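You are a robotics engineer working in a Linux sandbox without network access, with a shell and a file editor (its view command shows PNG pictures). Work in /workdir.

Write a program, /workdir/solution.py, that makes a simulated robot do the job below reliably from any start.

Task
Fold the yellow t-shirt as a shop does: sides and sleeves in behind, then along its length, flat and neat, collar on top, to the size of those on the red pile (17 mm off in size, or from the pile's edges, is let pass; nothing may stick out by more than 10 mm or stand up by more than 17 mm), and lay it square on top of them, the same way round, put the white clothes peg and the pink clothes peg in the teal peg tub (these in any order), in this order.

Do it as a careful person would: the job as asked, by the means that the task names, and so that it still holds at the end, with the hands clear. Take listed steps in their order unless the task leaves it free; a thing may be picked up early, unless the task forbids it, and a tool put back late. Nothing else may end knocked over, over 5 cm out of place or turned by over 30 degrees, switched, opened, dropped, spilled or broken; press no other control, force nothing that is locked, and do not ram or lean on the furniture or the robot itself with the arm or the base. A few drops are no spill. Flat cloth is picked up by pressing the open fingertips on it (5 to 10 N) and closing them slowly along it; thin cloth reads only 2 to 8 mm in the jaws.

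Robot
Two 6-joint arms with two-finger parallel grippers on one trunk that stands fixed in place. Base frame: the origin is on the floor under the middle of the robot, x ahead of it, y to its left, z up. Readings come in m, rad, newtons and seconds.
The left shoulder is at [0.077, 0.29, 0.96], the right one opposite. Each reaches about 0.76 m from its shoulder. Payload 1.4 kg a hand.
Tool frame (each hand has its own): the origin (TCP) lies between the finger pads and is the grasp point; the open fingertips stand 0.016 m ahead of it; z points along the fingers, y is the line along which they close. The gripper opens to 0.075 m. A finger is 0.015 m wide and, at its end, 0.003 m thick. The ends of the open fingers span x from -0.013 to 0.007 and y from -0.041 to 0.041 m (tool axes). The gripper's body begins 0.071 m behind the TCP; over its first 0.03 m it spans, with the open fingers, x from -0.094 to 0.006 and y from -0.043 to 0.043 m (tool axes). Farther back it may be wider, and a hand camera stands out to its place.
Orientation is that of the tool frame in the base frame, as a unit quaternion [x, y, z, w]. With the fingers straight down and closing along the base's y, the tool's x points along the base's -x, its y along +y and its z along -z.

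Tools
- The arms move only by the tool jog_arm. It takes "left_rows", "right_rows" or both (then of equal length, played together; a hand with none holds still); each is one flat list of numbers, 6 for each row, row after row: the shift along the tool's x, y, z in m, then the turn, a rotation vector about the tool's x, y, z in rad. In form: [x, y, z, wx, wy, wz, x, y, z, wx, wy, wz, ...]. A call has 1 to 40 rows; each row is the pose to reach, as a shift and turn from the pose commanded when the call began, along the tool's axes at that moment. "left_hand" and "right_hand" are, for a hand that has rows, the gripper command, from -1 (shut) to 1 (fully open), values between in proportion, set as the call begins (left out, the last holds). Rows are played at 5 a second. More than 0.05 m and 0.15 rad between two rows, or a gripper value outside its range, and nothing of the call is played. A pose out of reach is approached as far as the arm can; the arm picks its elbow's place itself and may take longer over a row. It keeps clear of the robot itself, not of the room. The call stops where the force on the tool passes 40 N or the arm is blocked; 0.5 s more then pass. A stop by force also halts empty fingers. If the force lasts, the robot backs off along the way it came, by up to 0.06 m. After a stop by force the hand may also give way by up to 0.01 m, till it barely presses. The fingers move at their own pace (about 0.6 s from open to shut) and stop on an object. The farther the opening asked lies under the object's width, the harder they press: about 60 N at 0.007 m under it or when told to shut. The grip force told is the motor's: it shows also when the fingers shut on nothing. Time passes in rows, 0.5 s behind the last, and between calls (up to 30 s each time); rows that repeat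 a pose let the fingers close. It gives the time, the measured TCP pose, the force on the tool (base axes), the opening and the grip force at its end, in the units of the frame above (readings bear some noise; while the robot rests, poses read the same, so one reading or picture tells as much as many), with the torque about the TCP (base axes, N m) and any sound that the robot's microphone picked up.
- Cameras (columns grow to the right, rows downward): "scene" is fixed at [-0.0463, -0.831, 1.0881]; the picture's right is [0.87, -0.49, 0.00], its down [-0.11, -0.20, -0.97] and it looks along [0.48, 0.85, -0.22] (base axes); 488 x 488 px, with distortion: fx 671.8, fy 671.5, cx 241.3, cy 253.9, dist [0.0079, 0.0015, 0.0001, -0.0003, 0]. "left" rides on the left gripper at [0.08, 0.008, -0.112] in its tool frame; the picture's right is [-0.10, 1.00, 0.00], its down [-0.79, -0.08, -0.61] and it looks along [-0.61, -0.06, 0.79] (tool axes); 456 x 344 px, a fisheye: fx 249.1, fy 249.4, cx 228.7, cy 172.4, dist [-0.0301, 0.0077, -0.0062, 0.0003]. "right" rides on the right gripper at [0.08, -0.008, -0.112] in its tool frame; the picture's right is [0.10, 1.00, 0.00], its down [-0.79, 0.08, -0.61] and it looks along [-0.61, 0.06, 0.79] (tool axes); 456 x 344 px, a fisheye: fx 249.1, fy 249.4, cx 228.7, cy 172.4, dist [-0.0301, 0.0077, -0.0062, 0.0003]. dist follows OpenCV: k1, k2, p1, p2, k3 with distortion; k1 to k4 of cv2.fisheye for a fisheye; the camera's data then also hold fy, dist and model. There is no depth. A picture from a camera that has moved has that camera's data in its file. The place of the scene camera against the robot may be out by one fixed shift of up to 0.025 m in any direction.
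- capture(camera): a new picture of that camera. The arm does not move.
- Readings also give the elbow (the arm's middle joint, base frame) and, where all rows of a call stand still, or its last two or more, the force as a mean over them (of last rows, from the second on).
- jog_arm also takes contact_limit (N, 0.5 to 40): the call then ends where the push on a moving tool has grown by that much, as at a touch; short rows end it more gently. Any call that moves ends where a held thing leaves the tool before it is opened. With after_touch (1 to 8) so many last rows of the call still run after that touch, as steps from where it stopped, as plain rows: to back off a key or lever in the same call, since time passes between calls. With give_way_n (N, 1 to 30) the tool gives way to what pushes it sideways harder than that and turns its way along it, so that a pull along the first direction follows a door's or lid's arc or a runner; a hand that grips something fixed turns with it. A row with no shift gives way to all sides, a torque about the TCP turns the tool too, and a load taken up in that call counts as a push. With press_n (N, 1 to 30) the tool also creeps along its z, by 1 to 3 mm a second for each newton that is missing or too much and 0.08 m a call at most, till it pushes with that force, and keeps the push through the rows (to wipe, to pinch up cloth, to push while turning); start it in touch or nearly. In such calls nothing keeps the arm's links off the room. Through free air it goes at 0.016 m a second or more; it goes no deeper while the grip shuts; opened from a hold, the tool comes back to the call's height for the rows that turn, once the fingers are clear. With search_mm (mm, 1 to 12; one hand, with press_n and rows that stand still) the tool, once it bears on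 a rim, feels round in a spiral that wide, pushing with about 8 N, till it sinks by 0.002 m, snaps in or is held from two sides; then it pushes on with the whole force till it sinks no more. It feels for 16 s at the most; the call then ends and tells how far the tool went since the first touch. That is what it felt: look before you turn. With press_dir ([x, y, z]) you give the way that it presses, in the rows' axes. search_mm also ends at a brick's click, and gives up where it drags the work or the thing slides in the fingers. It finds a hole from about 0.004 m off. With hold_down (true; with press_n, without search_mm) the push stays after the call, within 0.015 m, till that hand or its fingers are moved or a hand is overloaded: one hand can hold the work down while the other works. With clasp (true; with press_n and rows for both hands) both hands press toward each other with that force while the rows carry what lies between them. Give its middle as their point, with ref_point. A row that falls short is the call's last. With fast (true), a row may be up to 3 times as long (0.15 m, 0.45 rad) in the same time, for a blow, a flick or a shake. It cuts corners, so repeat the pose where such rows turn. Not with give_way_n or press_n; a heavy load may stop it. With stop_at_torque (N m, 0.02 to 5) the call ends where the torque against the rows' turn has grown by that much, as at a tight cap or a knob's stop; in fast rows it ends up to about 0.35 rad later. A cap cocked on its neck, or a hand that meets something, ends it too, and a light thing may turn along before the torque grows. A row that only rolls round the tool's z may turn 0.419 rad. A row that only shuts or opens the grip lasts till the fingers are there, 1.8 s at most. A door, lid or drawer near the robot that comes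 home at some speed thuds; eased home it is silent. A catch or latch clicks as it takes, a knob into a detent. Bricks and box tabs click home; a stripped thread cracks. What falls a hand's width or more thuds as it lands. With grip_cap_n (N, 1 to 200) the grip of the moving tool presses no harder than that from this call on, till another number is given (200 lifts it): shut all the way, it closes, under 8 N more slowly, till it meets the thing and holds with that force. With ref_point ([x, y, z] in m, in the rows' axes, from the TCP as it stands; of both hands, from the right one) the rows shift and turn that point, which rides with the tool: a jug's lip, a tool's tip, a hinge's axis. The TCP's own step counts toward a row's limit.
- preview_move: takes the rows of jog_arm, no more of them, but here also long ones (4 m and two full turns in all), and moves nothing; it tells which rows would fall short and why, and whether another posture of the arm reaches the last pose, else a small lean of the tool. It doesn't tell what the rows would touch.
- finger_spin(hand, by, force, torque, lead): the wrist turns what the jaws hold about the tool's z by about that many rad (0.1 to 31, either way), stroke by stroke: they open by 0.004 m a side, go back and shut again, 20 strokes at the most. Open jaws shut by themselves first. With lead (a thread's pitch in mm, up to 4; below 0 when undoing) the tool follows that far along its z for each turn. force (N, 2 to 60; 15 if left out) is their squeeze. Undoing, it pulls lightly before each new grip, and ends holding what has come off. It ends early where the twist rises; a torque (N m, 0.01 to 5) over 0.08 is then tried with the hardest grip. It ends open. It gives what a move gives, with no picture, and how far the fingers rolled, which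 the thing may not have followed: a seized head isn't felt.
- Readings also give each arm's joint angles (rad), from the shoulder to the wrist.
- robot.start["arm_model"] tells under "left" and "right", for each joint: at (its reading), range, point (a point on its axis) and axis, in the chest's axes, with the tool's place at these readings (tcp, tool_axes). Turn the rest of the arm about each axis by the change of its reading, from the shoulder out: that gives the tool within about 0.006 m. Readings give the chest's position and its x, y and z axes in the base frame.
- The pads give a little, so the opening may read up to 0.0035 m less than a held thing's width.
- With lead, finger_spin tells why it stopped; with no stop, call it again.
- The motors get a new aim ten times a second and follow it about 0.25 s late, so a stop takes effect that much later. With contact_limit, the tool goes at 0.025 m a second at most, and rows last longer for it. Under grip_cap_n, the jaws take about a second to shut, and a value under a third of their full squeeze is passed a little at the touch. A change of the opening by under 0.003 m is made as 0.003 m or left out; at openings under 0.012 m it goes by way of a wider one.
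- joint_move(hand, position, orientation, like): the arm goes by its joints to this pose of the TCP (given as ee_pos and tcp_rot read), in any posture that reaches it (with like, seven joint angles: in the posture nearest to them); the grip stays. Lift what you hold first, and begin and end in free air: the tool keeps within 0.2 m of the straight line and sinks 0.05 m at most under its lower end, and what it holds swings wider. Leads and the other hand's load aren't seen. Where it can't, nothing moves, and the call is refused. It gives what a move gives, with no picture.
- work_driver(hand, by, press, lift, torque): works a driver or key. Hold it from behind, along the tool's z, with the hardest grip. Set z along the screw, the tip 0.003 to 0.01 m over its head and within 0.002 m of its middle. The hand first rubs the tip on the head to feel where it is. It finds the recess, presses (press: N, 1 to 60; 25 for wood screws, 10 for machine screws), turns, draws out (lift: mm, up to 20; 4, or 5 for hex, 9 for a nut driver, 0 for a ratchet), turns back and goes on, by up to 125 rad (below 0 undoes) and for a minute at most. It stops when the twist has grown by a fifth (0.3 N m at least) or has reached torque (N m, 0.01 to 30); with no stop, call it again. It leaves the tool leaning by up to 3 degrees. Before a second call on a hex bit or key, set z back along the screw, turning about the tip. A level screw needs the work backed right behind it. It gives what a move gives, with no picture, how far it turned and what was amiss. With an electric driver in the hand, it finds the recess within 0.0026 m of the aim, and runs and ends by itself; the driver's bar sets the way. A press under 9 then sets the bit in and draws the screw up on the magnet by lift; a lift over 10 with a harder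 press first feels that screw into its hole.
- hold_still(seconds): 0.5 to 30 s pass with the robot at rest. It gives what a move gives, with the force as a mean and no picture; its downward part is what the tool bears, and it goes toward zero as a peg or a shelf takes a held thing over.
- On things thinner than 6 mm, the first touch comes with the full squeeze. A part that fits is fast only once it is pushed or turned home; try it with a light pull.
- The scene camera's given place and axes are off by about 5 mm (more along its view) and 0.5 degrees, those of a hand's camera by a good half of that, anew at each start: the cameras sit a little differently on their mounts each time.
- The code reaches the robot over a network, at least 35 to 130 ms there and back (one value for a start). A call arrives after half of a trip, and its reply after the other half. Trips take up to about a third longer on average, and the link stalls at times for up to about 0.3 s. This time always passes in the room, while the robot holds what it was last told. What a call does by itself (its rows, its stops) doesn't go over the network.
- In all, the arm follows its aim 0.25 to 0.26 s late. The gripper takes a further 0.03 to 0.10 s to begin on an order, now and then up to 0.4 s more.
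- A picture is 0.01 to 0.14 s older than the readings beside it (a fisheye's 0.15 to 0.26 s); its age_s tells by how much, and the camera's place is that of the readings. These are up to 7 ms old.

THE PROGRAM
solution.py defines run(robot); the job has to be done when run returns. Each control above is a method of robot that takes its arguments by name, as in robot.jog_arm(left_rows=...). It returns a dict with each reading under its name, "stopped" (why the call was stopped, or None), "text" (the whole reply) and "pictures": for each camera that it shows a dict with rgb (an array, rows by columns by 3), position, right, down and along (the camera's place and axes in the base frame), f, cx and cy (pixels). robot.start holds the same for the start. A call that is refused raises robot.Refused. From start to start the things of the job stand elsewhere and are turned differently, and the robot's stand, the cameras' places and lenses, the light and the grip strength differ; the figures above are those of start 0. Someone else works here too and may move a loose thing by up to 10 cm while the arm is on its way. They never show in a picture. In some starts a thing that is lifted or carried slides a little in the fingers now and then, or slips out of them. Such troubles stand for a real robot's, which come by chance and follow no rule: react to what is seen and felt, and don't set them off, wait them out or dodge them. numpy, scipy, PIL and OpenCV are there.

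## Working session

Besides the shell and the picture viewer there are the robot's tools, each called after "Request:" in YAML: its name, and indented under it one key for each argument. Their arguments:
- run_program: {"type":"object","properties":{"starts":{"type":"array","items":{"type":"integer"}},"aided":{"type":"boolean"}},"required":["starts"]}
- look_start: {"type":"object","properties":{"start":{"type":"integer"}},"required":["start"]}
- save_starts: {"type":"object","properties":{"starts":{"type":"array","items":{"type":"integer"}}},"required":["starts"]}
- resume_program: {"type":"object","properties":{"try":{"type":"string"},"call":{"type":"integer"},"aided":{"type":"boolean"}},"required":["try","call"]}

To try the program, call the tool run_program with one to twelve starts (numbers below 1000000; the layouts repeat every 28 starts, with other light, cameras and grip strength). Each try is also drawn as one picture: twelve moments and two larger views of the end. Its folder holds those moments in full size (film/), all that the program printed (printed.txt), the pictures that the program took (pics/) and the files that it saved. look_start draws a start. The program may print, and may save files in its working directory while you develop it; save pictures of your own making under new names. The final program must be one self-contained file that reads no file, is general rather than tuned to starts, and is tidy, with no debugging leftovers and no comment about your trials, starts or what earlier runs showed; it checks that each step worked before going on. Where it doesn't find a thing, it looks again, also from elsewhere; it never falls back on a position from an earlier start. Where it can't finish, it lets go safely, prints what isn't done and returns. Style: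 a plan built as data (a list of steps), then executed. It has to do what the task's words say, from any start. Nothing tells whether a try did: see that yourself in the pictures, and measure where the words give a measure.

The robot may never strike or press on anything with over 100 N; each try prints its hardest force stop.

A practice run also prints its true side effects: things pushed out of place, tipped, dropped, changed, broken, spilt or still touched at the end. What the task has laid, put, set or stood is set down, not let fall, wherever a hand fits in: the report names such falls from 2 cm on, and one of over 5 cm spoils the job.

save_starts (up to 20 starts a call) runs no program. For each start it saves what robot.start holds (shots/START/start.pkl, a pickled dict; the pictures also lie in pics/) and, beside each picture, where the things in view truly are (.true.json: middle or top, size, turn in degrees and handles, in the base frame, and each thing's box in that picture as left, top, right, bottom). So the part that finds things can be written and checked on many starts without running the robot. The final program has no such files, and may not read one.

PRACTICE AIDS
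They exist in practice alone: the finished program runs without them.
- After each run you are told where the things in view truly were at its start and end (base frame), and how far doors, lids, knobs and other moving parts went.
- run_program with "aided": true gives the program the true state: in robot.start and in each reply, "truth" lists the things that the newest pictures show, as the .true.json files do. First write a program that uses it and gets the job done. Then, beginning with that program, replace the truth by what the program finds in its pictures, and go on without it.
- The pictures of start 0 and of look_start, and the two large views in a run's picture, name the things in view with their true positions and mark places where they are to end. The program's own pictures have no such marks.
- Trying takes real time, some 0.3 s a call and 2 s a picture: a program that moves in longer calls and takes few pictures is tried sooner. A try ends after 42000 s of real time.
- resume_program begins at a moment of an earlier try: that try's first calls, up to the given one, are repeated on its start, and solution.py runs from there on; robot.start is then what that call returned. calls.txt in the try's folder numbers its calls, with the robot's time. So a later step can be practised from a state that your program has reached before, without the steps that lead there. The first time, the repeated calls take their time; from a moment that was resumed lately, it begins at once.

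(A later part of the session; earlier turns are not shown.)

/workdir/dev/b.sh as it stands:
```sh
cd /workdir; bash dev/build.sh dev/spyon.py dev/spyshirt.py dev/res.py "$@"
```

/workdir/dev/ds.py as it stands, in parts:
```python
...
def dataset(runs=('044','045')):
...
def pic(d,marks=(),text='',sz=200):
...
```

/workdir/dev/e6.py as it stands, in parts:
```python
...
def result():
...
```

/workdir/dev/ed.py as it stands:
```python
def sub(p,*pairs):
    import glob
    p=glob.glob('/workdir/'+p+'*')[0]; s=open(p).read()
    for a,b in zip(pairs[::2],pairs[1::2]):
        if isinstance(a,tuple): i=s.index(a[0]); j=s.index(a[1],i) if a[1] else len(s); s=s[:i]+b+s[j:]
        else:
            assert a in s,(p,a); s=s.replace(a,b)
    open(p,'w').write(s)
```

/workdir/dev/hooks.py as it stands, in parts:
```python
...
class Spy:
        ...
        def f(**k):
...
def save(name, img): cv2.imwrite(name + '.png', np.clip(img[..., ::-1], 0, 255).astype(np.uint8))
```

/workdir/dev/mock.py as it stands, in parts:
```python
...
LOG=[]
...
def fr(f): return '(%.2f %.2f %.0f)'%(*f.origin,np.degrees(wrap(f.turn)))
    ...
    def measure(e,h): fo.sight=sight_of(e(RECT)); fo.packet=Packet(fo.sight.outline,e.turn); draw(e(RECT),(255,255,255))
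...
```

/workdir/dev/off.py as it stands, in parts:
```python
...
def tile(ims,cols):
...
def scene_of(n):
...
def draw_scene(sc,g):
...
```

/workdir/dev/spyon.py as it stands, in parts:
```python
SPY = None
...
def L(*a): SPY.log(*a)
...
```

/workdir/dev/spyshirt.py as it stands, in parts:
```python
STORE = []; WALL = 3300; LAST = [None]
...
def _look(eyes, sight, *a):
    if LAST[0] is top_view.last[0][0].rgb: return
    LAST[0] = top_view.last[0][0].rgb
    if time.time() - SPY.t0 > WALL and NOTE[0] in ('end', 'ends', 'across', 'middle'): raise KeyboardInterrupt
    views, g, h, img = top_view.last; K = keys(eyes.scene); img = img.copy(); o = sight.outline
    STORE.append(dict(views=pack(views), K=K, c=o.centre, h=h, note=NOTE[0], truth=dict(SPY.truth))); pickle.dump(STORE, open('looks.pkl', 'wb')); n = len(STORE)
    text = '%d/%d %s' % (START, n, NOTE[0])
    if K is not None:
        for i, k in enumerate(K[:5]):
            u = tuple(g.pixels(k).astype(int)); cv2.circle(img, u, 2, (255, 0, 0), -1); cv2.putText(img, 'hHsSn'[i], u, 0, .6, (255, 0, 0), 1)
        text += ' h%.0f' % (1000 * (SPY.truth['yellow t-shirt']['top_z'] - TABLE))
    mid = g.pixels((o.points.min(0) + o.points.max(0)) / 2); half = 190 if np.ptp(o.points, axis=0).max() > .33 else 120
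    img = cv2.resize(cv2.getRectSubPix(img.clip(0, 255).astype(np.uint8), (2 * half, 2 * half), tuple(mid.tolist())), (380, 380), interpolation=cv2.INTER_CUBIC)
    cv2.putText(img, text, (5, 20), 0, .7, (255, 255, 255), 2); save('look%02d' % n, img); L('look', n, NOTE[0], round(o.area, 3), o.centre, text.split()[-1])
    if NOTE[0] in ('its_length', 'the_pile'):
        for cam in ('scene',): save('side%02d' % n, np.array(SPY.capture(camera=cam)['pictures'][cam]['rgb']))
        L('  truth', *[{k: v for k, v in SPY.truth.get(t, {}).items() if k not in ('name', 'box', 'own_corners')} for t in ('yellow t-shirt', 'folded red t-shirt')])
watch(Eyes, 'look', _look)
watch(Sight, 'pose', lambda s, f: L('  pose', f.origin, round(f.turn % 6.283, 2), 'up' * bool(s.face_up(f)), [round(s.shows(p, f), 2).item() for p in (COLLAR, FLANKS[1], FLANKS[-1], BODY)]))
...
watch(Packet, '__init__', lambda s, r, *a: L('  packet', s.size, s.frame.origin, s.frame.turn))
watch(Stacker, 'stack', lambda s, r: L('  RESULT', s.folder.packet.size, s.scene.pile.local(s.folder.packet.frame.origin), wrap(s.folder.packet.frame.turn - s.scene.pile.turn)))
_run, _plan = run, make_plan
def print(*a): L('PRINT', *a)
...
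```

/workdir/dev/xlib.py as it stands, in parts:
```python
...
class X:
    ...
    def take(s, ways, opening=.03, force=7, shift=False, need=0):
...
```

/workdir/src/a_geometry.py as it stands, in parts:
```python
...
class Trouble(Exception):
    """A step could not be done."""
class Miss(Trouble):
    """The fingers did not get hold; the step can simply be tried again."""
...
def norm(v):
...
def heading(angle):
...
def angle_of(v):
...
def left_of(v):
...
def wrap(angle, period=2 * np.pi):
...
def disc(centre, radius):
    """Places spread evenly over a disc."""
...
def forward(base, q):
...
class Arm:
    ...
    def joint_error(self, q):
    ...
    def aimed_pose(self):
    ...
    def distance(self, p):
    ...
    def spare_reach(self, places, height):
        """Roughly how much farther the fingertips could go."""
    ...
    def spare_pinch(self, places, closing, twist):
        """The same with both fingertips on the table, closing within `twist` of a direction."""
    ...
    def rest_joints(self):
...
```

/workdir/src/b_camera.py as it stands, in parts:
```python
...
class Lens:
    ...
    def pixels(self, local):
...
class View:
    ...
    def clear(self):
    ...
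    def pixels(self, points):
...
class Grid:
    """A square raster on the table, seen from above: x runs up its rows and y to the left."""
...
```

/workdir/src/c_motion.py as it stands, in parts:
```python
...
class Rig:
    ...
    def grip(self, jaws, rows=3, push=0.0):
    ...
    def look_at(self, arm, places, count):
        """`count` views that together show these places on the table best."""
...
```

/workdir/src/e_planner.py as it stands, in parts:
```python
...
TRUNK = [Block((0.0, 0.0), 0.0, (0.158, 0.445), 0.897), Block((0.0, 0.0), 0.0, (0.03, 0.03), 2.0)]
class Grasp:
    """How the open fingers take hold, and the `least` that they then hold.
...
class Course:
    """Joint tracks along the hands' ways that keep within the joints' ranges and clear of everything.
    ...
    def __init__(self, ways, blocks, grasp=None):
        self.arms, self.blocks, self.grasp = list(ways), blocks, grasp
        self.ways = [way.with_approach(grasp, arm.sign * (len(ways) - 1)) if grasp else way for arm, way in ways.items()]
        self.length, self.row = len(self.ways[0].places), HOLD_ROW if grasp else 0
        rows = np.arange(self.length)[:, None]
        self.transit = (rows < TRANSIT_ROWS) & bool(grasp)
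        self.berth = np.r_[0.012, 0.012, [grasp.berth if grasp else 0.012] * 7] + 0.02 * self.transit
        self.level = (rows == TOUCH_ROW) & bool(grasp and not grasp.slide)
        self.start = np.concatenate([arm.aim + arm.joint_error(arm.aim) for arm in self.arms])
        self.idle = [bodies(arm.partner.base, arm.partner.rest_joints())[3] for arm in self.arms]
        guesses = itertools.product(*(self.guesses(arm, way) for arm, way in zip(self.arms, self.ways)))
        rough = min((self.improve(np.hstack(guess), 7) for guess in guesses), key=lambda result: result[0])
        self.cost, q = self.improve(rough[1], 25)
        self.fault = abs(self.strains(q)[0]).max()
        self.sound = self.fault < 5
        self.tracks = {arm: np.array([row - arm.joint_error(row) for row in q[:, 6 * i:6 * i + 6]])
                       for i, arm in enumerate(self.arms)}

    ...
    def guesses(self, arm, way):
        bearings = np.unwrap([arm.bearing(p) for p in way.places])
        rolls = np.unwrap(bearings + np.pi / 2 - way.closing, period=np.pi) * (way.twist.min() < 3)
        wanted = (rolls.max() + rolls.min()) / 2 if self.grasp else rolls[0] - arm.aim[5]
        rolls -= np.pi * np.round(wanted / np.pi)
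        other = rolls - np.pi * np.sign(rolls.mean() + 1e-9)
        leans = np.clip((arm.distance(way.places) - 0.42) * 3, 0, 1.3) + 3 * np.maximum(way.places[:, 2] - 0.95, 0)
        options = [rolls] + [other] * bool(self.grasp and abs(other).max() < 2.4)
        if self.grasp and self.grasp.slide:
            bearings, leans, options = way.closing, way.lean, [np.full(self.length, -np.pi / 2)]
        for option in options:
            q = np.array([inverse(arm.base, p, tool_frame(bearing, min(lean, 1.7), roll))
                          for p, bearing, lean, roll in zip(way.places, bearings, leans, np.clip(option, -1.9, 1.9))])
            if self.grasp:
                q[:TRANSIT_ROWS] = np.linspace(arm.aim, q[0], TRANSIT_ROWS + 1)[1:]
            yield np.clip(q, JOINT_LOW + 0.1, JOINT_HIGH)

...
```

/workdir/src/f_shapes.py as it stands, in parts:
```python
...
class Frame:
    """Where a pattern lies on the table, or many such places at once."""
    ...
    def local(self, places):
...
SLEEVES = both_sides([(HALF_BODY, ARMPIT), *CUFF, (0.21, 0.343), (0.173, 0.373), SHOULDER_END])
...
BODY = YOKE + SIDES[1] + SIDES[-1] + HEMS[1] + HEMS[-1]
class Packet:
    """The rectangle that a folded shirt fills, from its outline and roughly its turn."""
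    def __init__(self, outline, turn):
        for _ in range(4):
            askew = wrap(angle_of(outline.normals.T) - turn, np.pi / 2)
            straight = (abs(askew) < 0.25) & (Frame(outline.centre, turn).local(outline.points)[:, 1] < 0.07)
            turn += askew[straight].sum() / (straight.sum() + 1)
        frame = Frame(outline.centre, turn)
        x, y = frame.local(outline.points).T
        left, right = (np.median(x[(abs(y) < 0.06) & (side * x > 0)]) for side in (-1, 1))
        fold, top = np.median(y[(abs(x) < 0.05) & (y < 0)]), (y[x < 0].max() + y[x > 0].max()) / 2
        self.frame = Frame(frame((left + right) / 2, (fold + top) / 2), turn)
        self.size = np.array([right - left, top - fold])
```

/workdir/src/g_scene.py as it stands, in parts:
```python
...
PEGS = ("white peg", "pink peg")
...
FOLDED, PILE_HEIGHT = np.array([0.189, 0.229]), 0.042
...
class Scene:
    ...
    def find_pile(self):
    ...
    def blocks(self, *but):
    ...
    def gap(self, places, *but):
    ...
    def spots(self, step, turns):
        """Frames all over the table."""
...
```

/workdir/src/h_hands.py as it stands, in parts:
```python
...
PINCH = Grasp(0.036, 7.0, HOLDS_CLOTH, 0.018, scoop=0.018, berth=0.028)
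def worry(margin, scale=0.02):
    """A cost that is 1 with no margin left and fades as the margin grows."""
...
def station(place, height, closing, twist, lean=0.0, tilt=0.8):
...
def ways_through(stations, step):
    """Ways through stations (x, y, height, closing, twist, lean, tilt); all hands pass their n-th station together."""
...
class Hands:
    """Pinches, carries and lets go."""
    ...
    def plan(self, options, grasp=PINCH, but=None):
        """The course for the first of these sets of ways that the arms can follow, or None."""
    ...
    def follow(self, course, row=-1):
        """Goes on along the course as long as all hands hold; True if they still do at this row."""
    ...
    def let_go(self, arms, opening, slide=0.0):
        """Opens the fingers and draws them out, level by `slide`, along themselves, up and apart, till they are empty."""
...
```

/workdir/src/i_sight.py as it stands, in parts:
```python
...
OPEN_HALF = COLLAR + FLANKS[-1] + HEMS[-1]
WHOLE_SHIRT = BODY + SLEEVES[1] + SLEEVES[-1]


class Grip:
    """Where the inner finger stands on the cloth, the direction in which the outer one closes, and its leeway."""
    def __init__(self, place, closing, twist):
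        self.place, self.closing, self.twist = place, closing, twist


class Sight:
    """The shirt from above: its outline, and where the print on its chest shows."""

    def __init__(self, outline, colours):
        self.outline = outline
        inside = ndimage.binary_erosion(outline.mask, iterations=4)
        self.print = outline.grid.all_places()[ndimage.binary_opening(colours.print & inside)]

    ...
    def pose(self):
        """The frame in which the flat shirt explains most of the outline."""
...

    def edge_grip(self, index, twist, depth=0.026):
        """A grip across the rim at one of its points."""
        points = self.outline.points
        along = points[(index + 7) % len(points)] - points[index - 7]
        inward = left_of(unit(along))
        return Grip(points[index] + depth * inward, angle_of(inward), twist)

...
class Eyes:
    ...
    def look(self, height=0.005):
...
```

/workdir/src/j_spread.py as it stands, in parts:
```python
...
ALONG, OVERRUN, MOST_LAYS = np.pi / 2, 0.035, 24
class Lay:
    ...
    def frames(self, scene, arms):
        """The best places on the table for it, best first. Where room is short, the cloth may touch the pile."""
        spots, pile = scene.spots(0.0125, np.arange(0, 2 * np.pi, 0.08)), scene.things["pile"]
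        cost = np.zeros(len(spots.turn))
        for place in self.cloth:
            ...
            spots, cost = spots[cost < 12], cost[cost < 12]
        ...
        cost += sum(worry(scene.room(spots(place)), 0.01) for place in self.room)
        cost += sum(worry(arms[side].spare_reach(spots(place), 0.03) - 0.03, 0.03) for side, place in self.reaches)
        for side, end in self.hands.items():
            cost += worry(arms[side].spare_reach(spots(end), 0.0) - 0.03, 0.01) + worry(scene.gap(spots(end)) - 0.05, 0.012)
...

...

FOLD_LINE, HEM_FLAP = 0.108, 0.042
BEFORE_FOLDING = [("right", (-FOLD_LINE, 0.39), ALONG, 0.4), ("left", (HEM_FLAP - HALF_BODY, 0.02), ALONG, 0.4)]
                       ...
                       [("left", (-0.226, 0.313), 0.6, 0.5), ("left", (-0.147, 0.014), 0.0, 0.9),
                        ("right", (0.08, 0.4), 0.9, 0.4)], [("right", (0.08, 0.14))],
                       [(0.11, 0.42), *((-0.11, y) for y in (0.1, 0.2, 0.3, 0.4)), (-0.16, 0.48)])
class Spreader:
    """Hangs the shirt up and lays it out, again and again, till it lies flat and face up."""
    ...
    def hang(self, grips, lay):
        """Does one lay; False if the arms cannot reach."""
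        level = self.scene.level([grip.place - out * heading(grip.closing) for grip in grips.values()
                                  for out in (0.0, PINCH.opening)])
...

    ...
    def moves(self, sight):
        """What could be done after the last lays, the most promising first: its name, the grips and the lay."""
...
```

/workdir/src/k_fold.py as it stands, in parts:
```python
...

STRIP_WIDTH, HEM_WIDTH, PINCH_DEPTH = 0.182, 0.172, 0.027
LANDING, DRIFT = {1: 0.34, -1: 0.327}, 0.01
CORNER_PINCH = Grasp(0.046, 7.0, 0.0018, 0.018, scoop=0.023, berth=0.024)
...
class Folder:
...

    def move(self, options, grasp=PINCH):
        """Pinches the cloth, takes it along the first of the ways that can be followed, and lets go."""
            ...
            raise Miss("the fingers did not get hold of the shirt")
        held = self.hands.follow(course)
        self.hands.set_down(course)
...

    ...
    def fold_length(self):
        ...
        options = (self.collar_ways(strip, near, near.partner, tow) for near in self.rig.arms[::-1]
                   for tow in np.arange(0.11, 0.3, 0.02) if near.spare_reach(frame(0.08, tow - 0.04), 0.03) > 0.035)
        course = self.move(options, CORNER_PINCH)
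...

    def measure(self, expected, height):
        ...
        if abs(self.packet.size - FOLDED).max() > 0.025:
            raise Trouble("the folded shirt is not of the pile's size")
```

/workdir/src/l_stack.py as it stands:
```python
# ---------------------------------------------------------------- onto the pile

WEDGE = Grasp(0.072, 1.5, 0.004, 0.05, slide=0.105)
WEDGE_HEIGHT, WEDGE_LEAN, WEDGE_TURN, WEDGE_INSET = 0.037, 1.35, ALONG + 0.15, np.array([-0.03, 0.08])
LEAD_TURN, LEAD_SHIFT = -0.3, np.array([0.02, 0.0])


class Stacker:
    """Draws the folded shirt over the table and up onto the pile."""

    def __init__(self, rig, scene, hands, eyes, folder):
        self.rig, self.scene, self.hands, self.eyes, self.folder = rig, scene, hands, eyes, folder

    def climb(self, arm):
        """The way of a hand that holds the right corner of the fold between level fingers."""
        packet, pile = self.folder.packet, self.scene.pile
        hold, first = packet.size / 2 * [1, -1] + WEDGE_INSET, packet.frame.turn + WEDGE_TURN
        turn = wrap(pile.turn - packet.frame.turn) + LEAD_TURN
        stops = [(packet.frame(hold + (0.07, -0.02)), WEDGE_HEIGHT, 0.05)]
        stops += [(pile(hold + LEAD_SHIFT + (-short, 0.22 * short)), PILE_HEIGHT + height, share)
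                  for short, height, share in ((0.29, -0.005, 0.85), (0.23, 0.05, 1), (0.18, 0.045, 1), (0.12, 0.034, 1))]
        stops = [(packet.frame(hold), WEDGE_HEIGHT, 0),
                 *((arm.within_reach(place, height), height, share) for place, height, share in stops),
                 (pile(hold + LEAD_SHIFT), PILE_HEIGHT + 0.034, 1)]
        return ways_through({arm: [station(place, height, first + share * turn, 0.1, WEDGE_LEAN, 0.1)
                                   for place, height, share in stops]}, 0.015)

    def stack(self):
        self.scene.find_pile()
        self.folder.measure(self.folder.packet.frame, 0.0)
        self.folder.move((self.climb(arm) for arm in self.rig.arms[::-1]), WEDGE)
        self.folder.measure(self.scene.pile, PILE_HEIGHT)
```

View /workdir/pics/tmp.png

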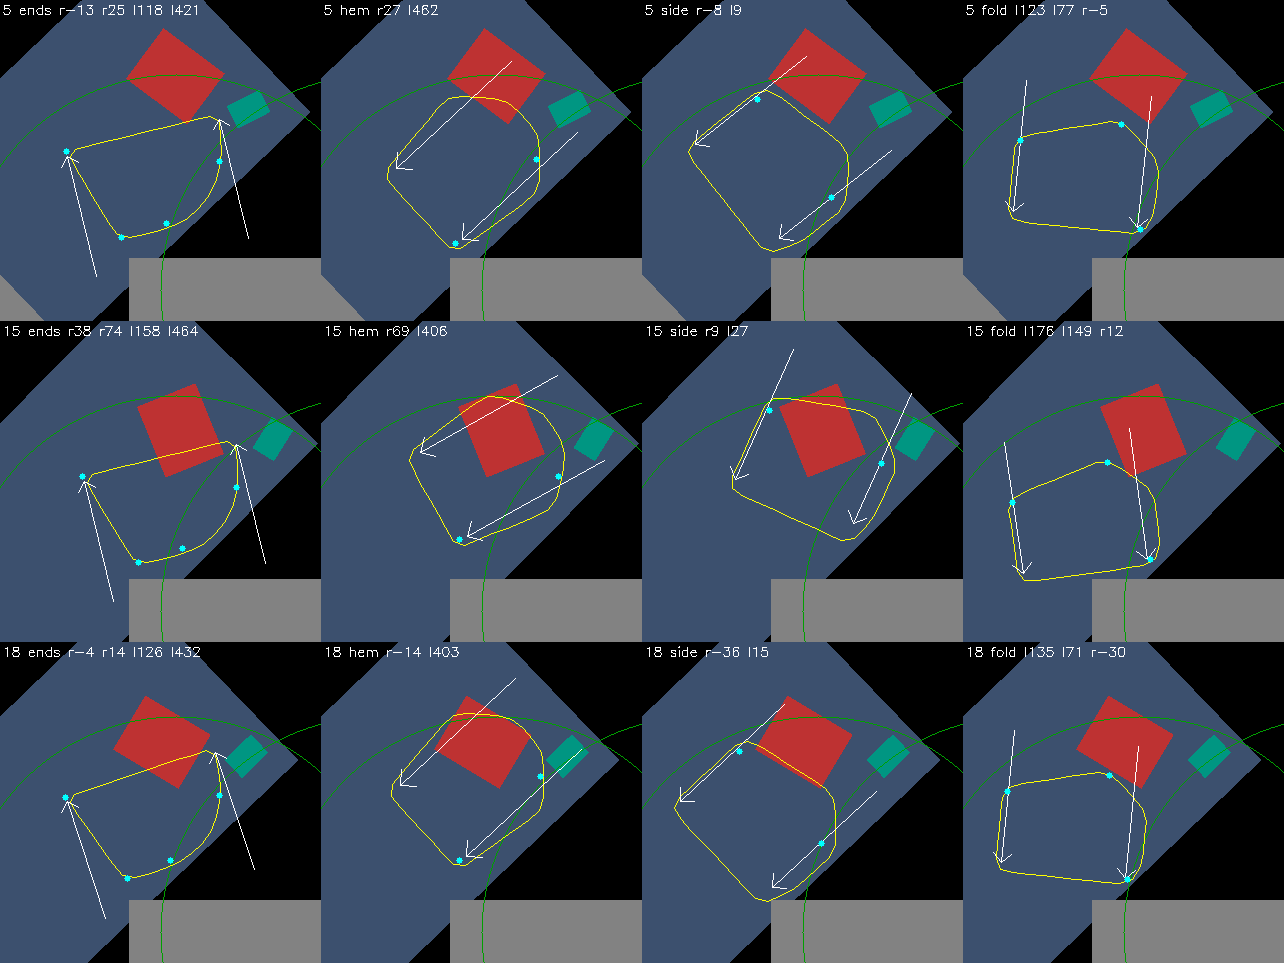

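```bash
cd /workdir && head -20 src/a_geometry.py && cat > /tmp/e.py <<'E'
exec(open('dev/ed.py').read())
sub('src/i','''        self.place, self.closing, self.twist = place, closing, twist
''','''        self.place, self.closing, self.twist = place, closing, twist

    def suited_to(self, arm):
        """The grip crossing the rim as obliquely as this arm needs to reach it."""
        swivel = min(np.linspace(-0.9, 0.9, 13), key=lambda turn: abs(turn) - 40 * min(
            arm.spare_pinch(self.place, self.closing + turn, self.twist) + 0.01, 0))
        inward = PINCH_DEPTH * heading(self.closing)
        return Grip(self.place + (np.cos(swivel) - 1) * inward + np.sin(swivel) / 2 * left_of(inward),
                    self.closing + swivel, self.twist)
''','WHOLE_SHIRT = BODY + SLEEVES[1] + SLEEVES[-1]\n','WHOLE_SHIRT = BODY + SLEEVES[1] + SLEEVES[-1]\nPINCH_DEPTH = 0.027\n','depth=0.026','depth=PINCH_DEPTH')
sub('src/j','''        level = self.scene.level([grip''','''        grips = {arm: grip.suited_to(arm) for arm, grip in grips.items()}
        level = self.scene.level([grip''','''        cost += sum(worry(arms[side].spare_reach(spots(place), 0.03) - 0.03, 0.03) for side, place in self.reaches)
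''','''        for side, place in self.reaches:
            cost += worry(arms[side].spare_reach(spots(place), 0.03) - 0.03, 0.04) + worry(TRUNK[0].gap(spots(place)) - 0.08)
''','[("right", (0.08, 0.14))]','[("right", (0.08, y)) for y in (0.14, 0.62)]')
sub('src/k','STRIP_WIDTH, HEM_WIDTH, PINCH_DEPTH = 0.182, 0.172, 0.027','STRIP_WIDTH, HEM_WIDTH = 0.176, 0.156','np.arange(0.11, 0.3, 0.02) if near.spare_reach(frame(0.08, tow - 0.04), 0.03) > 0.035','np.arange(0.11, 0.38, 0.02) if near.spare_reach(frame(0.08, tow - 0.04), 0.03) > 0.03')
sub('src/j','0.108, 0.042','0.107, 0.046')
sub('src/e','arm.partner.rest_joints()','arm.partner.aim','''            bearings, leans, options = way.closing, way.lean, [np.full(self.length, -np.pi / 2)]
''','''            bearings, leans, options = way.closing, way.lean, np.outer((-1, 1), np.full(self.length, np.pi / 2))
        if not self.grasp:
            yield np.tile(arm.aim, (self.length, 1))
''')
open('src/l_stack.py','w').write('''# ---------------------------------------------------------------- onto the pile

WEDGE = Grasp(0.072, 1.5, 0.004, 0.05, slide=0.105)
WEDGE_HEIGHT, WEDGE_LEAN, WEDGE_INSET = 0.036, 1.35, np.array([-0.03, 0.08])
TRAIL, TRAIL_LENGTH, TWIST_GAIN = -0.63, 0.14, 2.5
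SQUARE = np.array([(-0.5, -0.5), (0.5, -0.5), (0.5, 0.5), (-0.5, 0.5)])


class Haul:
    """The way on which the packet, held at `hold` and trailing behind it like a cart, comes to lie square on the pile.

    The fingers point `entry` to the left of the packet's width, and at first by `twist` more.
    """

    def __init__(self, scene, arm, frame, hold, entry, twist=0.0):
        self.scene, self.arm, self.hold, self.entry, self.twist = scene, arm, hold, entry, twist
        self.start = Frame(frame(hold), frame.turn)
        self.distance = norm(scene.pile(hold) - frame(hold)) + 0.001
        tries = [least_squares(self.faults, [self.distance, 0, swerve, 0, 0, 0], x_scale=[0.1, 0.3, 1, 1, 1, 1], max_nfev=40,
                               bounds=([0, -0.6] + [-1.25] * 4, [1.5, 0.6] + [1.25] * 4)) for swerve in (0.0, 0.9)]
        self.places, self.turns, self.pointings = self.trace(min(tries, key=lambda result: result.cost).x)

    def trace(self, controls):
        """From its length, the hand's twist and the steering: the hold's places, the packet's turns, the hand's turns."""
        shares = np.linspace(0, 1, 25)
        steps = controls[0] * np.diff(shares, prepend=0)
        twists = np.interp(shares, (0, 0.25, 0.8, 1), (self.twist, controls[1], controls[1], controls[1] / 3))
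        steering = np.interp(shares, np.linspace(0, 1, 4), controls[2:])
        turns = self.start.turn + np.cumsum(steps * (np.sin(steering) / TRAIL_LENGTH + TWIST_GAIN * twists))
        places = self.start.origin + np.cumsum((steps * heading(turns + TRAIL + steering)).T, 0)
        return places, turns, turns + self.entry + twists

    def faults(self, controls):
        places, turns, pointings = self.trace(controls)
        corners = np.array([Frame(places, turns)(corner - self.hold) for corner in SQUARE * FOLDED])
        room = self.scene.room(corners.reshape(-1, 2), "pile").reshape(4, -1)
        return np.r_[(corners[:, -1] - self.scene.pile(SQUARE * FOLDED)).ravel() / 0.006,
                     controls / [0.3, 0.15, 1.2, 1.0, 1.0, 0.9], np.diff(controls[2:]) / 1.5,
                     np.maximum(self.arm.distance(places - 0.18 * heading(pointings).T) - 0.56, 0) / 0.015,
                     np.minimum(room - np.minimum(room[:, :1], 0.01), 0).min(0) / 0.03]

    def ways(self, short=0.0):
        """The way of the hand till `short` before its end."""
        along = np.r_[0, np.cumsum(norm(np.diff(self.places, axis=0)))]
        gaps = np.minimum.accumulate(self.scene.things["pile"].gap(self.places))
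        heights = np.interp(gaps, (0.05, 0.11), (PILE_HEIGHT, 0.0))
        heights *= np.interp(along[-1] - along, (0.12, 0.22), (1.0, 1.33))
        heights = np.minimum(heights, along + PILE_HEIGHT * (gaps[0] < 0.0 or self.distance < 0.15))
        count = max((along <= along[-1] - short + 1e-6).sum(), 2)
        self.expected = Frame(Frame(self.places, self.turns)[count - 1](-self.hold), self.turns[count - 1])
        return ways_through({self.arm: [station(place, WEDGE_HEIGHT + height, pointing, 0.1, WEDGE_LEAN, 0.1) for
                                        place, height, pointing in zip(self.places[:count], heights, self.pointings)]}, 0.015)


class Stacker:
    """Takes the right corner of the fold between level fingers and draws the packet over the table and onto the pile."""

    def __init__(self, rig, scene, hands, eyes, folder):
        self.rig, self.scene, self.hands, self.eyes, self.folder = rig, scene, hands, eyes, folder

    def watch(self, arm, where, turn, height):
        """Where the held packet lies, as the other hand's camera sees it."""
        self.scene.shirt = disc(where, 0.2)
        self.scene.shirt_views = self.rig.look_at(arm.partner, self.scene.shirt, 1)
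        frame = Packet(self.eyes.look(height + 0.017).outline, turn).frame
        self.scene.shirt_views = []
        return frame

    def draw(self, arm, entry, frame):
        """Goes in ever shorter legs, each planned anew from where the packet is seen to be."""
        hold, pile = frame.local(arm.aimed_pose()[0][:2]), self.scene.pile
        for short in (0.1, 0.03, 0.008, 0.0):
            twist = wrap(angle_of(arm.aimed_pose()[1][:, 2]) - entry - frame.turn)
            haul = Haul(self.scene, arm, frame, hold, entry, twist)
            course = Course(haul.ways(short), self.scene.blocks())
            if course.fault > 12 or not self.hands.follow(course):
                raise Trouble("the folded shirt could not be drawn onto the pile")
            if short:
                frame, place = self.watch(arm, pile(-0.04, 0.02), haul.expected.turn, PILE_HEIGHT), arm.aimed_pose()[0][:2]
                hold = frame.local(place) if short < 0.05 else hold
                frame = Frame(Frame(place, frame.turn)(-hold), frame.turn)

    def stack(self):
        self.scene.find_pile()
        packet = self.folder.measure(self.folder.packet.frame, 0.0)
        hold = packet.size * SQUARE[1] + WEDGE_INSET
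        options = (Haul(self.scene, arm, packet.frame, hold, ALONG + askew).ways()
                   for askew in (0.15, -0.15, -0.5) for arm in self.rig.arms[::-1])
        course = self.folder.take(options, WEDGE)
        arm = course.arms[0]
        try:
            frame = self.watch(arm, packet.frame.origin, packet.frame.turn, 0.0)
            self.draw(arm, wrap(angle_of(arm.aimed_pose()[1][:, 2]) - frame.turn), frame)
        finally:
            self.hands.let_go([arm], WEDGE.release, WEDGE.slide)
        self.check(self.folder.measure(self.scene.pile, PILE_HEIGHT))

    def check(self, packet):
        rim = self.scene.pile.local(packet.rim)
        if abs(np.r_[rim.max(0), -rim.min(0)] - np.tile(FOLDED / 2, 2)).max() > 0.017:
            raise Trouble("the folded shirt does not lie square on the pile")


''')
sub('src/k',('    def move(self','        held = self.hands'),'''    def take(self, options, grasp):
        """Takes hold of the cloth for the first of the ways that can be followed."""
        course = self.hands.plan(options, grasp)
        if course is None:
            raise Trouble("the shirt is out of reach")
        if not self.hands.take(course):
            raise Miss("the fingers did not get hold of the shirt")
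        return course

    def move(self, options, grasp=PINCH):
        course = self.take(options, grasp)
''','''pile's size")
''','''pile's size")
        return self.packet
''')
sub('src/f','''        self.size = np.array([right - left, top - fold])''','''        self.size, self.rim = np.array([right - left, top - fold]), outline.points''')
open('dev/mock2.py','w').write('''# plans of the climb: python3 dev/mock2.py scenes...
exec(open('/workdir/dev/mock.py').read().split("if __name__")[0])
IMS=[]
for n in map(int,sys.argv[1:]):
    sc=scene_of(n); rig=sc.rig; hands=Hands(rig,sc); f=Frame(*pickle.load(open('/workdir/dev/scene/p%d.pk'%n,'rb')))
    for p in PEGS: sc.things.pop(p,None)
    G=Grid((.5,.1),.5,.0032); IM=draw_scene(sc,G); cv2.putText(IM,str(n),(5,20),0,.7,(255,255,255),2); IMS.append(IM)
    H=[]; t=time.time()
    def opts():
        for askew in (0.15,-.15,-.5):
            for a in rig.arms[::-1]: H.append(Haul(sc,a,f,FOLDED*SQUARE[1]+WEDGE_INSET,ALONG+askew)); yield H[-1].ways()
    c=hands.plan(opts(),WEDGE); h=H[-1]; print(n,fr(f),' '.join(LOG),'%.1fs'%(time.time()-t),end=' '); LOG.clear()
    if c:
        hands.take(c); a=c.arms[0]; hold=np.array([.08,-.058]); p=a.aimed_pose()[0][:2]; f2=Frame(Frame(p,f.turn+.15)(-hold),f.turn+.15)
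        h=Haul(sc,a,f2,hold,wrap(angle_of(a.aimed_pose()[1][:,2])-f2.turn)); t=time.time(); c=Course(h.ways(),sc.blocks())
        z=np.array([forward(a.base,q+a.joint_error(q))[1][:,2] for q in c.tracks[a]])
        print('| fault %.1f step %.2f'%(c.fault,abs(np.diff(c.tracks[a],axis=0,prepend=a.aim[None])).max()),'yaw off %.2f'%abs(wrap(angle_of(z.T)-c.ways[0].closing)).max(),'dip %.2f'%-z[:,2].min(),'twist %.2f'%(h.pointings-h.turns-h.entry)[12],'end',(sc.pile.local(h.expected.origin)*1000).round(),'%.2f'%wrap(h.expected.turn-sc.pile.turn),end='')
    print()
    for i in (0,8,16,24): draw(Frame(h.places[i],h.turns[i])(RECT-h.hold),(255,255,0))
    cv2.polylines(IM,[G.pixels(h.places).round().astype(np.int32)],False,(0,255,255))
save('tmp',tile(IMS,5))
''')
E
python3 /tmp/e.py; grep -n "least_squares" src/a_geometry.py; (python3 dev/mock.py 2 5 15 18 111 > /tmp/m1.txt) & python3 dev/mock.py 95 42 100 90 85 > /tmp/m2.txt; wait; cat /tmp/m1.txt /tmp/m2.txt | sed 's/ [rl]:[a-z0-9]*@[0-9]*=[0-9]*//g'
```

```text
"""Spreads, folds and stacks a t-shirt, then puts two clothes pegs into their tub."""

import copy
import itertools

import cv2
import numpy as np
from scipy import ndimage
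from scipy.linalg import solveh_banded
from scipy.spatial import cKDTree
from scipy.spatial.transform import Rotation

cv2.setNumThreads(1)


class Trouble(Exception):
    """A step could not be done."""


class Miss(Trouble):

 2: R(0.41 0.14 -76) l0 | C(0.57 0.11 9) rl0 | M(0.28 0.55 138) rl5 | N rl!(r:gap5@51=9) rl4 | D(0.60 0.54 124) rl1 | F(0.36 0.64 174) lr0 | G l0 l0 | H(0.32 0.34 -6) lr!(r:gap5@49=6) lr3 | 15s
 5: R(0.45 0.14 -67) l0 | C(0.59 0.18 14) rl0 | M(0.29 0.50 138) rl!(r:gap5@52=13) rl3 | N rl!(r:gap5@50=24) rl!(r:gap5@51=10) rl3 | D(0.55 0.60 138) rl!(r:gap3@48=8) rl5 | F(0.36 0.69 174) lr0 | G l0 l0 | H(0.31 0.33 -6) lr!(r:gap5@52=6) lr3 | 16s
 15: R(0.34 0.20 -80) l0 | C(0.57 0.12 14) rl0 | M(0.39 0.50 119) rl2 | N rl0 | D(0.56 0.51 156) rl0 | F(0.24 0.68 -172) lr0 | G l0 l1 | H(0.27 0.33 8) lr!(r:gap5@49=19) lr!(r:gap5@50=14) lr3 | 15s
 18: R(0.42 0.16 -67) l0 | C(0.61 0.19 18) rl0 | M(0.36 0.53 133) rl1 | N rl!(r:gap5@49=19) rl!(r:gap5@49=33) rl5 | D(0.59 0.56 151) rl!(r:gap5@48=12) rl!(r:gap5@47=25) rl0 | F(0.34 0.72 174) lr5 | G l0 l0 | TROUBLE the shirt is out of reach lr!(r:gap5@53=17) rl!(r:py@41=245) rl!(r:py@53=15) | 25s
 111: R(0.33 -0.21 -117) l0 | C(0.70 -0.10 5) rl0 | M(0.42 0.41 110) rl0 | N rl1 | D(0.48 0.31 174) rl1 | F(0.40 0.38 179) lr0 | G l0 l0 | H(0.39 0.27 -1) lr0 | 12s
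 95: R(0.36 0.00 -99) l0 | C(0.59 0.18 18) rl0 | M(0.59 0.18 18) rl!(l:level@11=8) rl!(l:level@11=8) rl!(l:level@11=8) | N rl!(r:level@11=18) rl!(r:level@11=18) rl!(r:level@11=18) | D(0.61 0.47 119) rl1 | F(0.33 0.51 -177) lr0 | G l0 l0 | H(0.32 0.35 3) lr!(r:gap5@43=8) lr2 | 18s
 42: R(0.35 0.01 -99) l0 | C(0.75 -0.11 9) rl1 | M(0.30 0.54 133) rl1 | N rl5 | D(0.61 0.50 119) rl0 | F(0.30 0.54 -177) lr0 | G l0 l0 | H(0.30 0.35 3) lr!(r:gap5@44=7) lr3 | 12s
 100: R(0.41 0.02 -90) l0 | C(0.61 0.14 14) rl0 | M(0.31 0.51 133) rl0 | N rl0 | D(0.45 0.54 165) rl0 | F(0.36 0.50 179) lr0 | G l0 l0 | H(0.35 0.36 -1) lr3 | 13s
 90: R(0.42 -0.19 -108) l0 | C(0.76 -0.10 9) rl0 | M(0.53 0.41 101) rl0 | N rl0 | D(0.53 0.31 179) rl0 | F(0.48 0.43 179) lr0 | G l0 l0 | H(0.46 0.30 -1) lr0 | 13s
 85: R(0.35 -0.05 -108) l0 | C(0.69 0.08 9) rl0 | M(0.44 0.47 115) rl0 | N rl0 | D(0.54 0.50 165) rl0 | F(0.44 0.51 174) lr0 | G l0 l0 | H(0.41 0.33 -6) lr1 | 13s
```

```bash
cd /workdir && sed -i 's/^from scipy.spatial import cKDTree/from scipy.optimize import least_squares\nfrom scipy.spatial import cKDTree/' src/a_geometry.py && python3 -c "
import pickle,numpy as np
pickle.dump((np.array([.32,.34]),-.05),open('dev/scene/p18.pk','wb'))" && python3 dev/mock2.py 84 85 90 94 111 95 42 100 2 5 15 18 | sed 's/ [rl]:[a-z0-9]*@[0-9]*=[0-9]*//g'
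```

```text
84 (0.43 0.31 -1) r1 0.3s | fault 0.9 step 0.10 yaw off 0.16 dip 0.42 twist -0.06 end [-0. -0.] 0.00
85 (0.41 0.33 -6) r1 0.3s | fault 1.4 step 0.16 yaw off 0.26 dip 0.48 twist -0.17 end [ 0. -0.] 0.00
90 (0.46 0.30 -1) r1 0.3s | fault 0.9 step 0.11 yaw off 0.13 dip 0.42 twist -0.22 end [ 0. -0.] 0.00
94 (0.37 0.31 -1) r1 0.3s | fault 0.9 step 0.13 yaw off 0.07 dip 0.42 twist -0.02 end [-0. -0.] 0.00
111 (0.39 0.27 -1) r1 0.4s | fault 0.9 step 0.09 yaw off 0.06 dip 0.42 twist -0.01 end [-0.  0.] 0.00
95 (0.32 0.35 3) r1 0.2s | fault 0.9 step 0.11 yaw off 0.08 dip 0.42 twist -0.32 end [-0. -1.] 0.00
42 (0.30 0.35 3) r1 0.2s | fault 0.9 step 0.10 yaw off 0.06 dip 0.42 twist -0.17 end [-1. -0.] -0.01
100 (0.35 0.36 -1) r3 0.3s | fault 1.5 step 0.15 yaw off 0.09 dip 0.42 twist -0.60 end [ -2. -11.] 0.03
2 (0.32 0.34 -6) r!(r:px@39=28) l2 1.0s | fault 1.8 step 0.19 yaw off 0.33 dip 0.51 twist -0.60 end [-0. -1.] 0.01
5 (0.31 0.33 -6) r!(r:px@37=48) l2 1.1s | fault 1.7 step 0.17 yaw off 0.39 dip 0.50 twist -0.60 end [-2. -3.] 0.01
15 (0.27 0.33 8) r!(r:py@33=33) l2 0.9s | fault 1.2 step 0.14 yaw off 0.30 dip 0.47 twist -0.42 end [ 0. -0.] 0.00
18 (0.32 0.34 -3) r!(r:py@32=31) l2 0.8s | fault 1.3 step 0.20 yaw off 0.30 dip 0.48 twist -0.51 end [-0. -1.] 0.00
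```

View /workdir/pics/tmp.png

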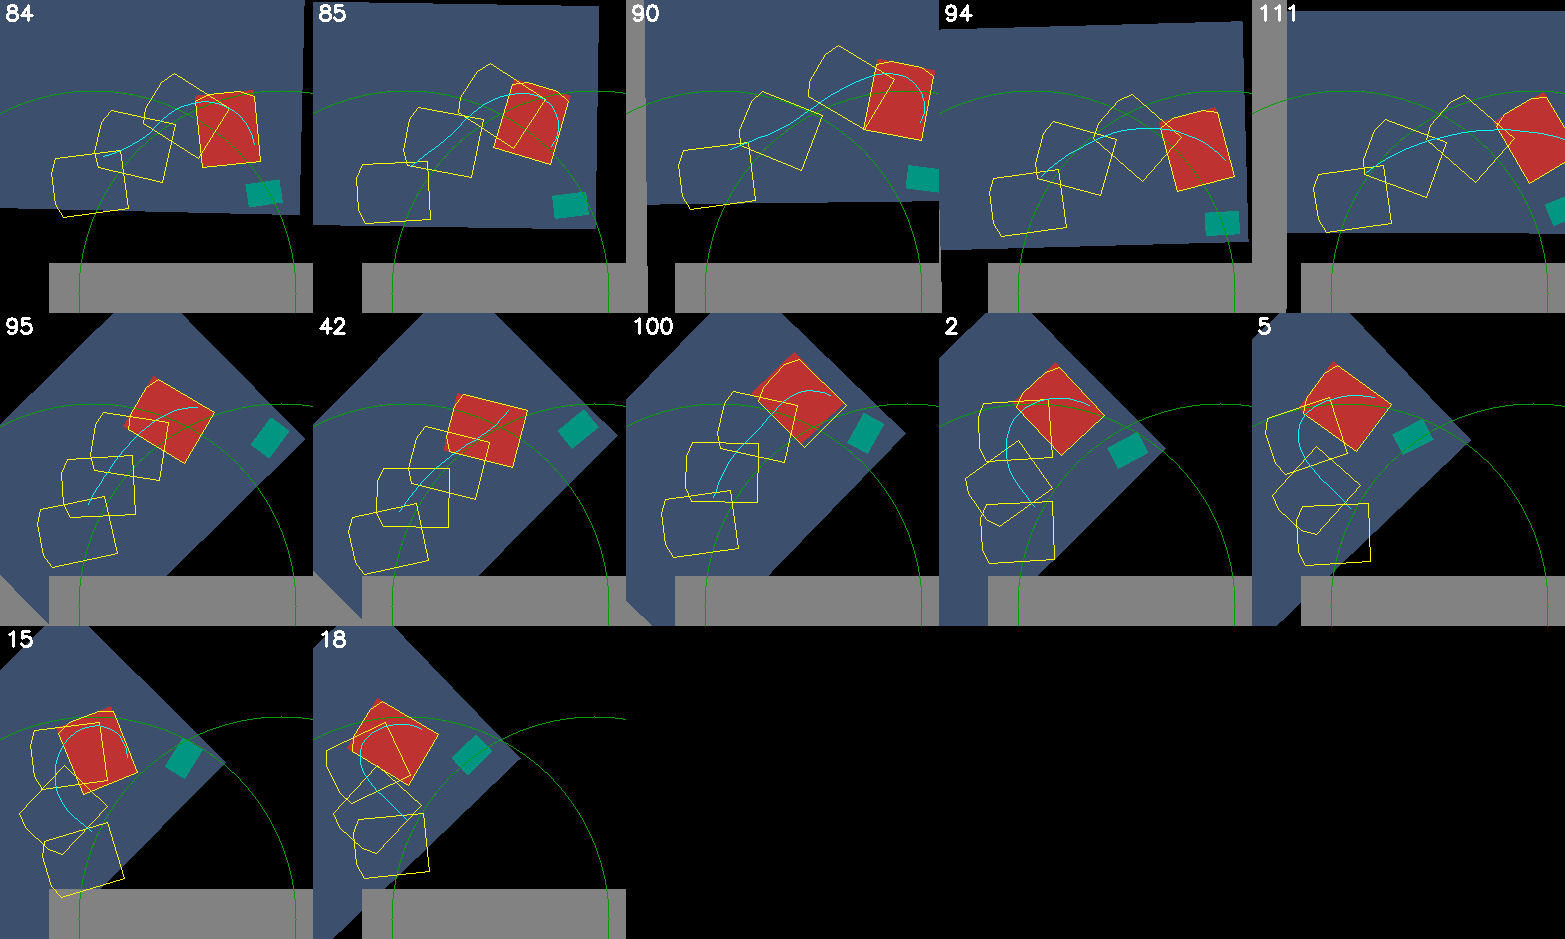

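```bash
cd /workdir && cat > /tmp/e.py <<'E'
exec(open('dev/ed.py').read())
sub('src/l','''        self.places, self.turns, self.pointings = self.trace(min(tries, key=lambda result: result.cost).x)
''','''        best = min(tries, key=lambda result: result.cost)
        self.cost, (self.places, self.turns, self.pointings) = best.cost, self.trace(best.x)
''',('        options = (Haul(','        arm = course.arms[0]'),'''        hauls = [Haul(self.scene, arm, packet.frame, hold, ALONG + askew)
                 for askew in (0.15, -0.1, -0.35) for arm in self.rig.arms]
        hauls.sort(key=lambda haul: haul.cost - 4 * haul.entry + 3 * haul.arm.sign)
        course = self.folder.take((haul.ways() for haul in hauls), WEDGE)
''')
sub('src/k','-1: 0.327}, 0.01','-1: 0.327}, 0.013')
sub('dev/mock2.py',("        for askew in","    c=hands.plan"),'''        hs=sorted([Haul(sc,a,f,FOLDED*SQUARE[1]+WEDGE_INSET,ALONG+k) for k in (.15,-.1,-.35) for a in rig.arms],key=lambda h:h.cost-4*h.entry+3*h.arm.sign)
        for h in hs: H.append(h); LOG.append('%.2f/%.0f'%(h.entry-ALONG,h.cost)); yield h.ways()
''')
sub('dev/spyshirt.py',("        L('  truth', *","watch(Eyes"),'''        y, r = (SPY.truth.get(t) for t in ('yellow t-shirt', 'folded red t-shirt'))
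        if y and r:
            f = Frame(r['centre'][:2], np.radians(r['yaw'])); f = Frame(f.origin, eyes.scene.pile.turn + wrap(f.turn - eyes.scene.pile.turn, np.pi))
            L('  truth', (f.local(np.array(y['corners'] + [y['neck'], y['centre']])[:, :2]) * 1000).round().astype(int).tolist())
''',"('end', 'ends', 'across', 'middle')","('end', 'ends', 'middle')",("watch(Stacker, 'stack'","_run, _plan"),'''def MM(v): return (np.array(v) * 1000).round().astype(int).tolist()
_check = Stacker.check
def check(s, p):
    P = s.scene.pile; rim = P.local(p.rim); L('  RESULT', MM(p.size), MM(P.local(p.frame.origin)), round(wrap(p.frame.turn - P.turn), 3), 'over r,c,l,f', MM(np.r_[rim.max(0), -rim.min(0)] - np.tile(FOLDED / 2, 2))); return _check(s, p)
Stacker.check = check
watch(Stacker, 'watch', lambda s, f, a, *o: L('  seen', MM(s.scene.pile.local(f.origin)), round(wrap(f.turn - s.scene.pile.turn), 3), 'hold', MM(f.local(a.aimed_pose()[0][:2])), 'hand', MM(s.scene.pile.local(a.aimed_pose()[0][:2])), round(wrap(angle_of(a.pose()[1][:, 2]) - s.scene.pile.turn - ALONG), 3)))
def _haul(h, r, short=0.):
    P = h.scene.pile; L('  haul', h.arm.side[0], round(h.entry - ALONG, 2), 'cost %.1f' % h.cost, 'from', MM(P.local(h.places[0])), round(wrap(h.turns[0] - P.turn), 2), 'tw', (h.pointings - h.turns - h.entry)[[0, 12]].round(2), 'expect', MM(P.local(h.expected.origin)), round(wrap(h.expected.turn - P.turn), 3), 'end', MM(P.local(h.places[-1])), round(wrap(h.turns[-1] - P.turn), 3))
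    w = r[h.arm]; STORE[-1]['haul'] = dict(places=P.local(w.places[:, :2]), point=w.closing - P.turn, turn=h.turns[0] - P.turn, entry=h.entry, pile=(P.origin, P.turn))
watch(Haul, 'ways', _haul)
''')
E
python3 /tmp/e.py; python3 dev/mock2.py 85 95 42 100 2 5 15 18 | sed 's/ [rl]:[a-z0-9]*@[0-9]*=[0-9]*//g'; cat > dev/policy.py <<'E'
# which move the policy picks on saved looks
exec(open('/workdir/dev/mock.py').read().split("if __name__")[0]); exec(open('/workdir/dev/ds.py').read().split('\n',2)[2].split('if __name__')[0])
D=[d for d in dataset() if d['st']>80 and d['note'] in sys.argv[1:]]; ims=[]
for d in D:
    sc=scene_of(d['st']); rig=sc.rig; sp=Spreader(rig,sc,Hands(rig,sc),None); sp.done=[d['note']]; sp.laid=d['laid']; T=[]
    for name,grips,lay in sp.moves(d['s']):
        T.append(name[0])
        if sp.hang(grips,lay): break
    ims.append(pic(d,[(g.place,g.place-.05*heading(g.closing),(0,255,255) if a.sign>0 else (255,0,255)) for a,g0 in grips.items() for g in [g0.suited_to(a)]],''.join(T),160))
save('tmp',tile(ims,10))
E
python3 dev/policy.py ends side
```

```text
85 (0.41 0.33 -6) -0.10/5 r1 0.7s | fault 1.2 step 0.12 yaw off 0.23 dip 0.43 twist -0.08 end [ 0. -0.] 0.00
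95 (0.32 0.35 3) -0.35/3 r1 0.5s | fault 0.9 step 0.10 yaw off 0.05 dip 0.42 twist -0.10 end [-0. -0.] 0.00
42 (0.30 0.35 3) -0.10/2 r1 0.7s | fault 0.9 step 0.11 yaw off 0.06 dip 0.42 twist -0.01 end [-0.  0.] -0.00
100 (0.35 0.36 -1) -0.35/20 l1 0.7s | fault 1.1 step 0.14 yaw off 0.45 dip 0.42 twist -0.47 end [-3. -1.] -0.03
2 (0.32 0.34 -6) -0.35/9 l1 0.7s | fault 1.5 step 0.18 yaw off 0.29 dip 0.48 twist -0.38 end [-0. -0.] 0.00
5 (0.31 0.33 -6) -0.35/11 l1 0.7s | fault 1.4 step 0.16 yaw off 0.29 dip 0.46 twist -0.47 end [-0. -0.] 0.00
15 (0.27 0.33 8) -0.35/7 l1 0.8s | fault 1.0 step 0.16 yaw off 0.25 dip 0.42 twist -0.23 end [ 0. -0.] 0.00
18 (0.32 0.34 -3) -0.35/8 l1 0.6s | fault 1.5 step 0.16 yaw off 0.26 dip 0.46 twist -0.34 end [-0. -0.] 0.00
```

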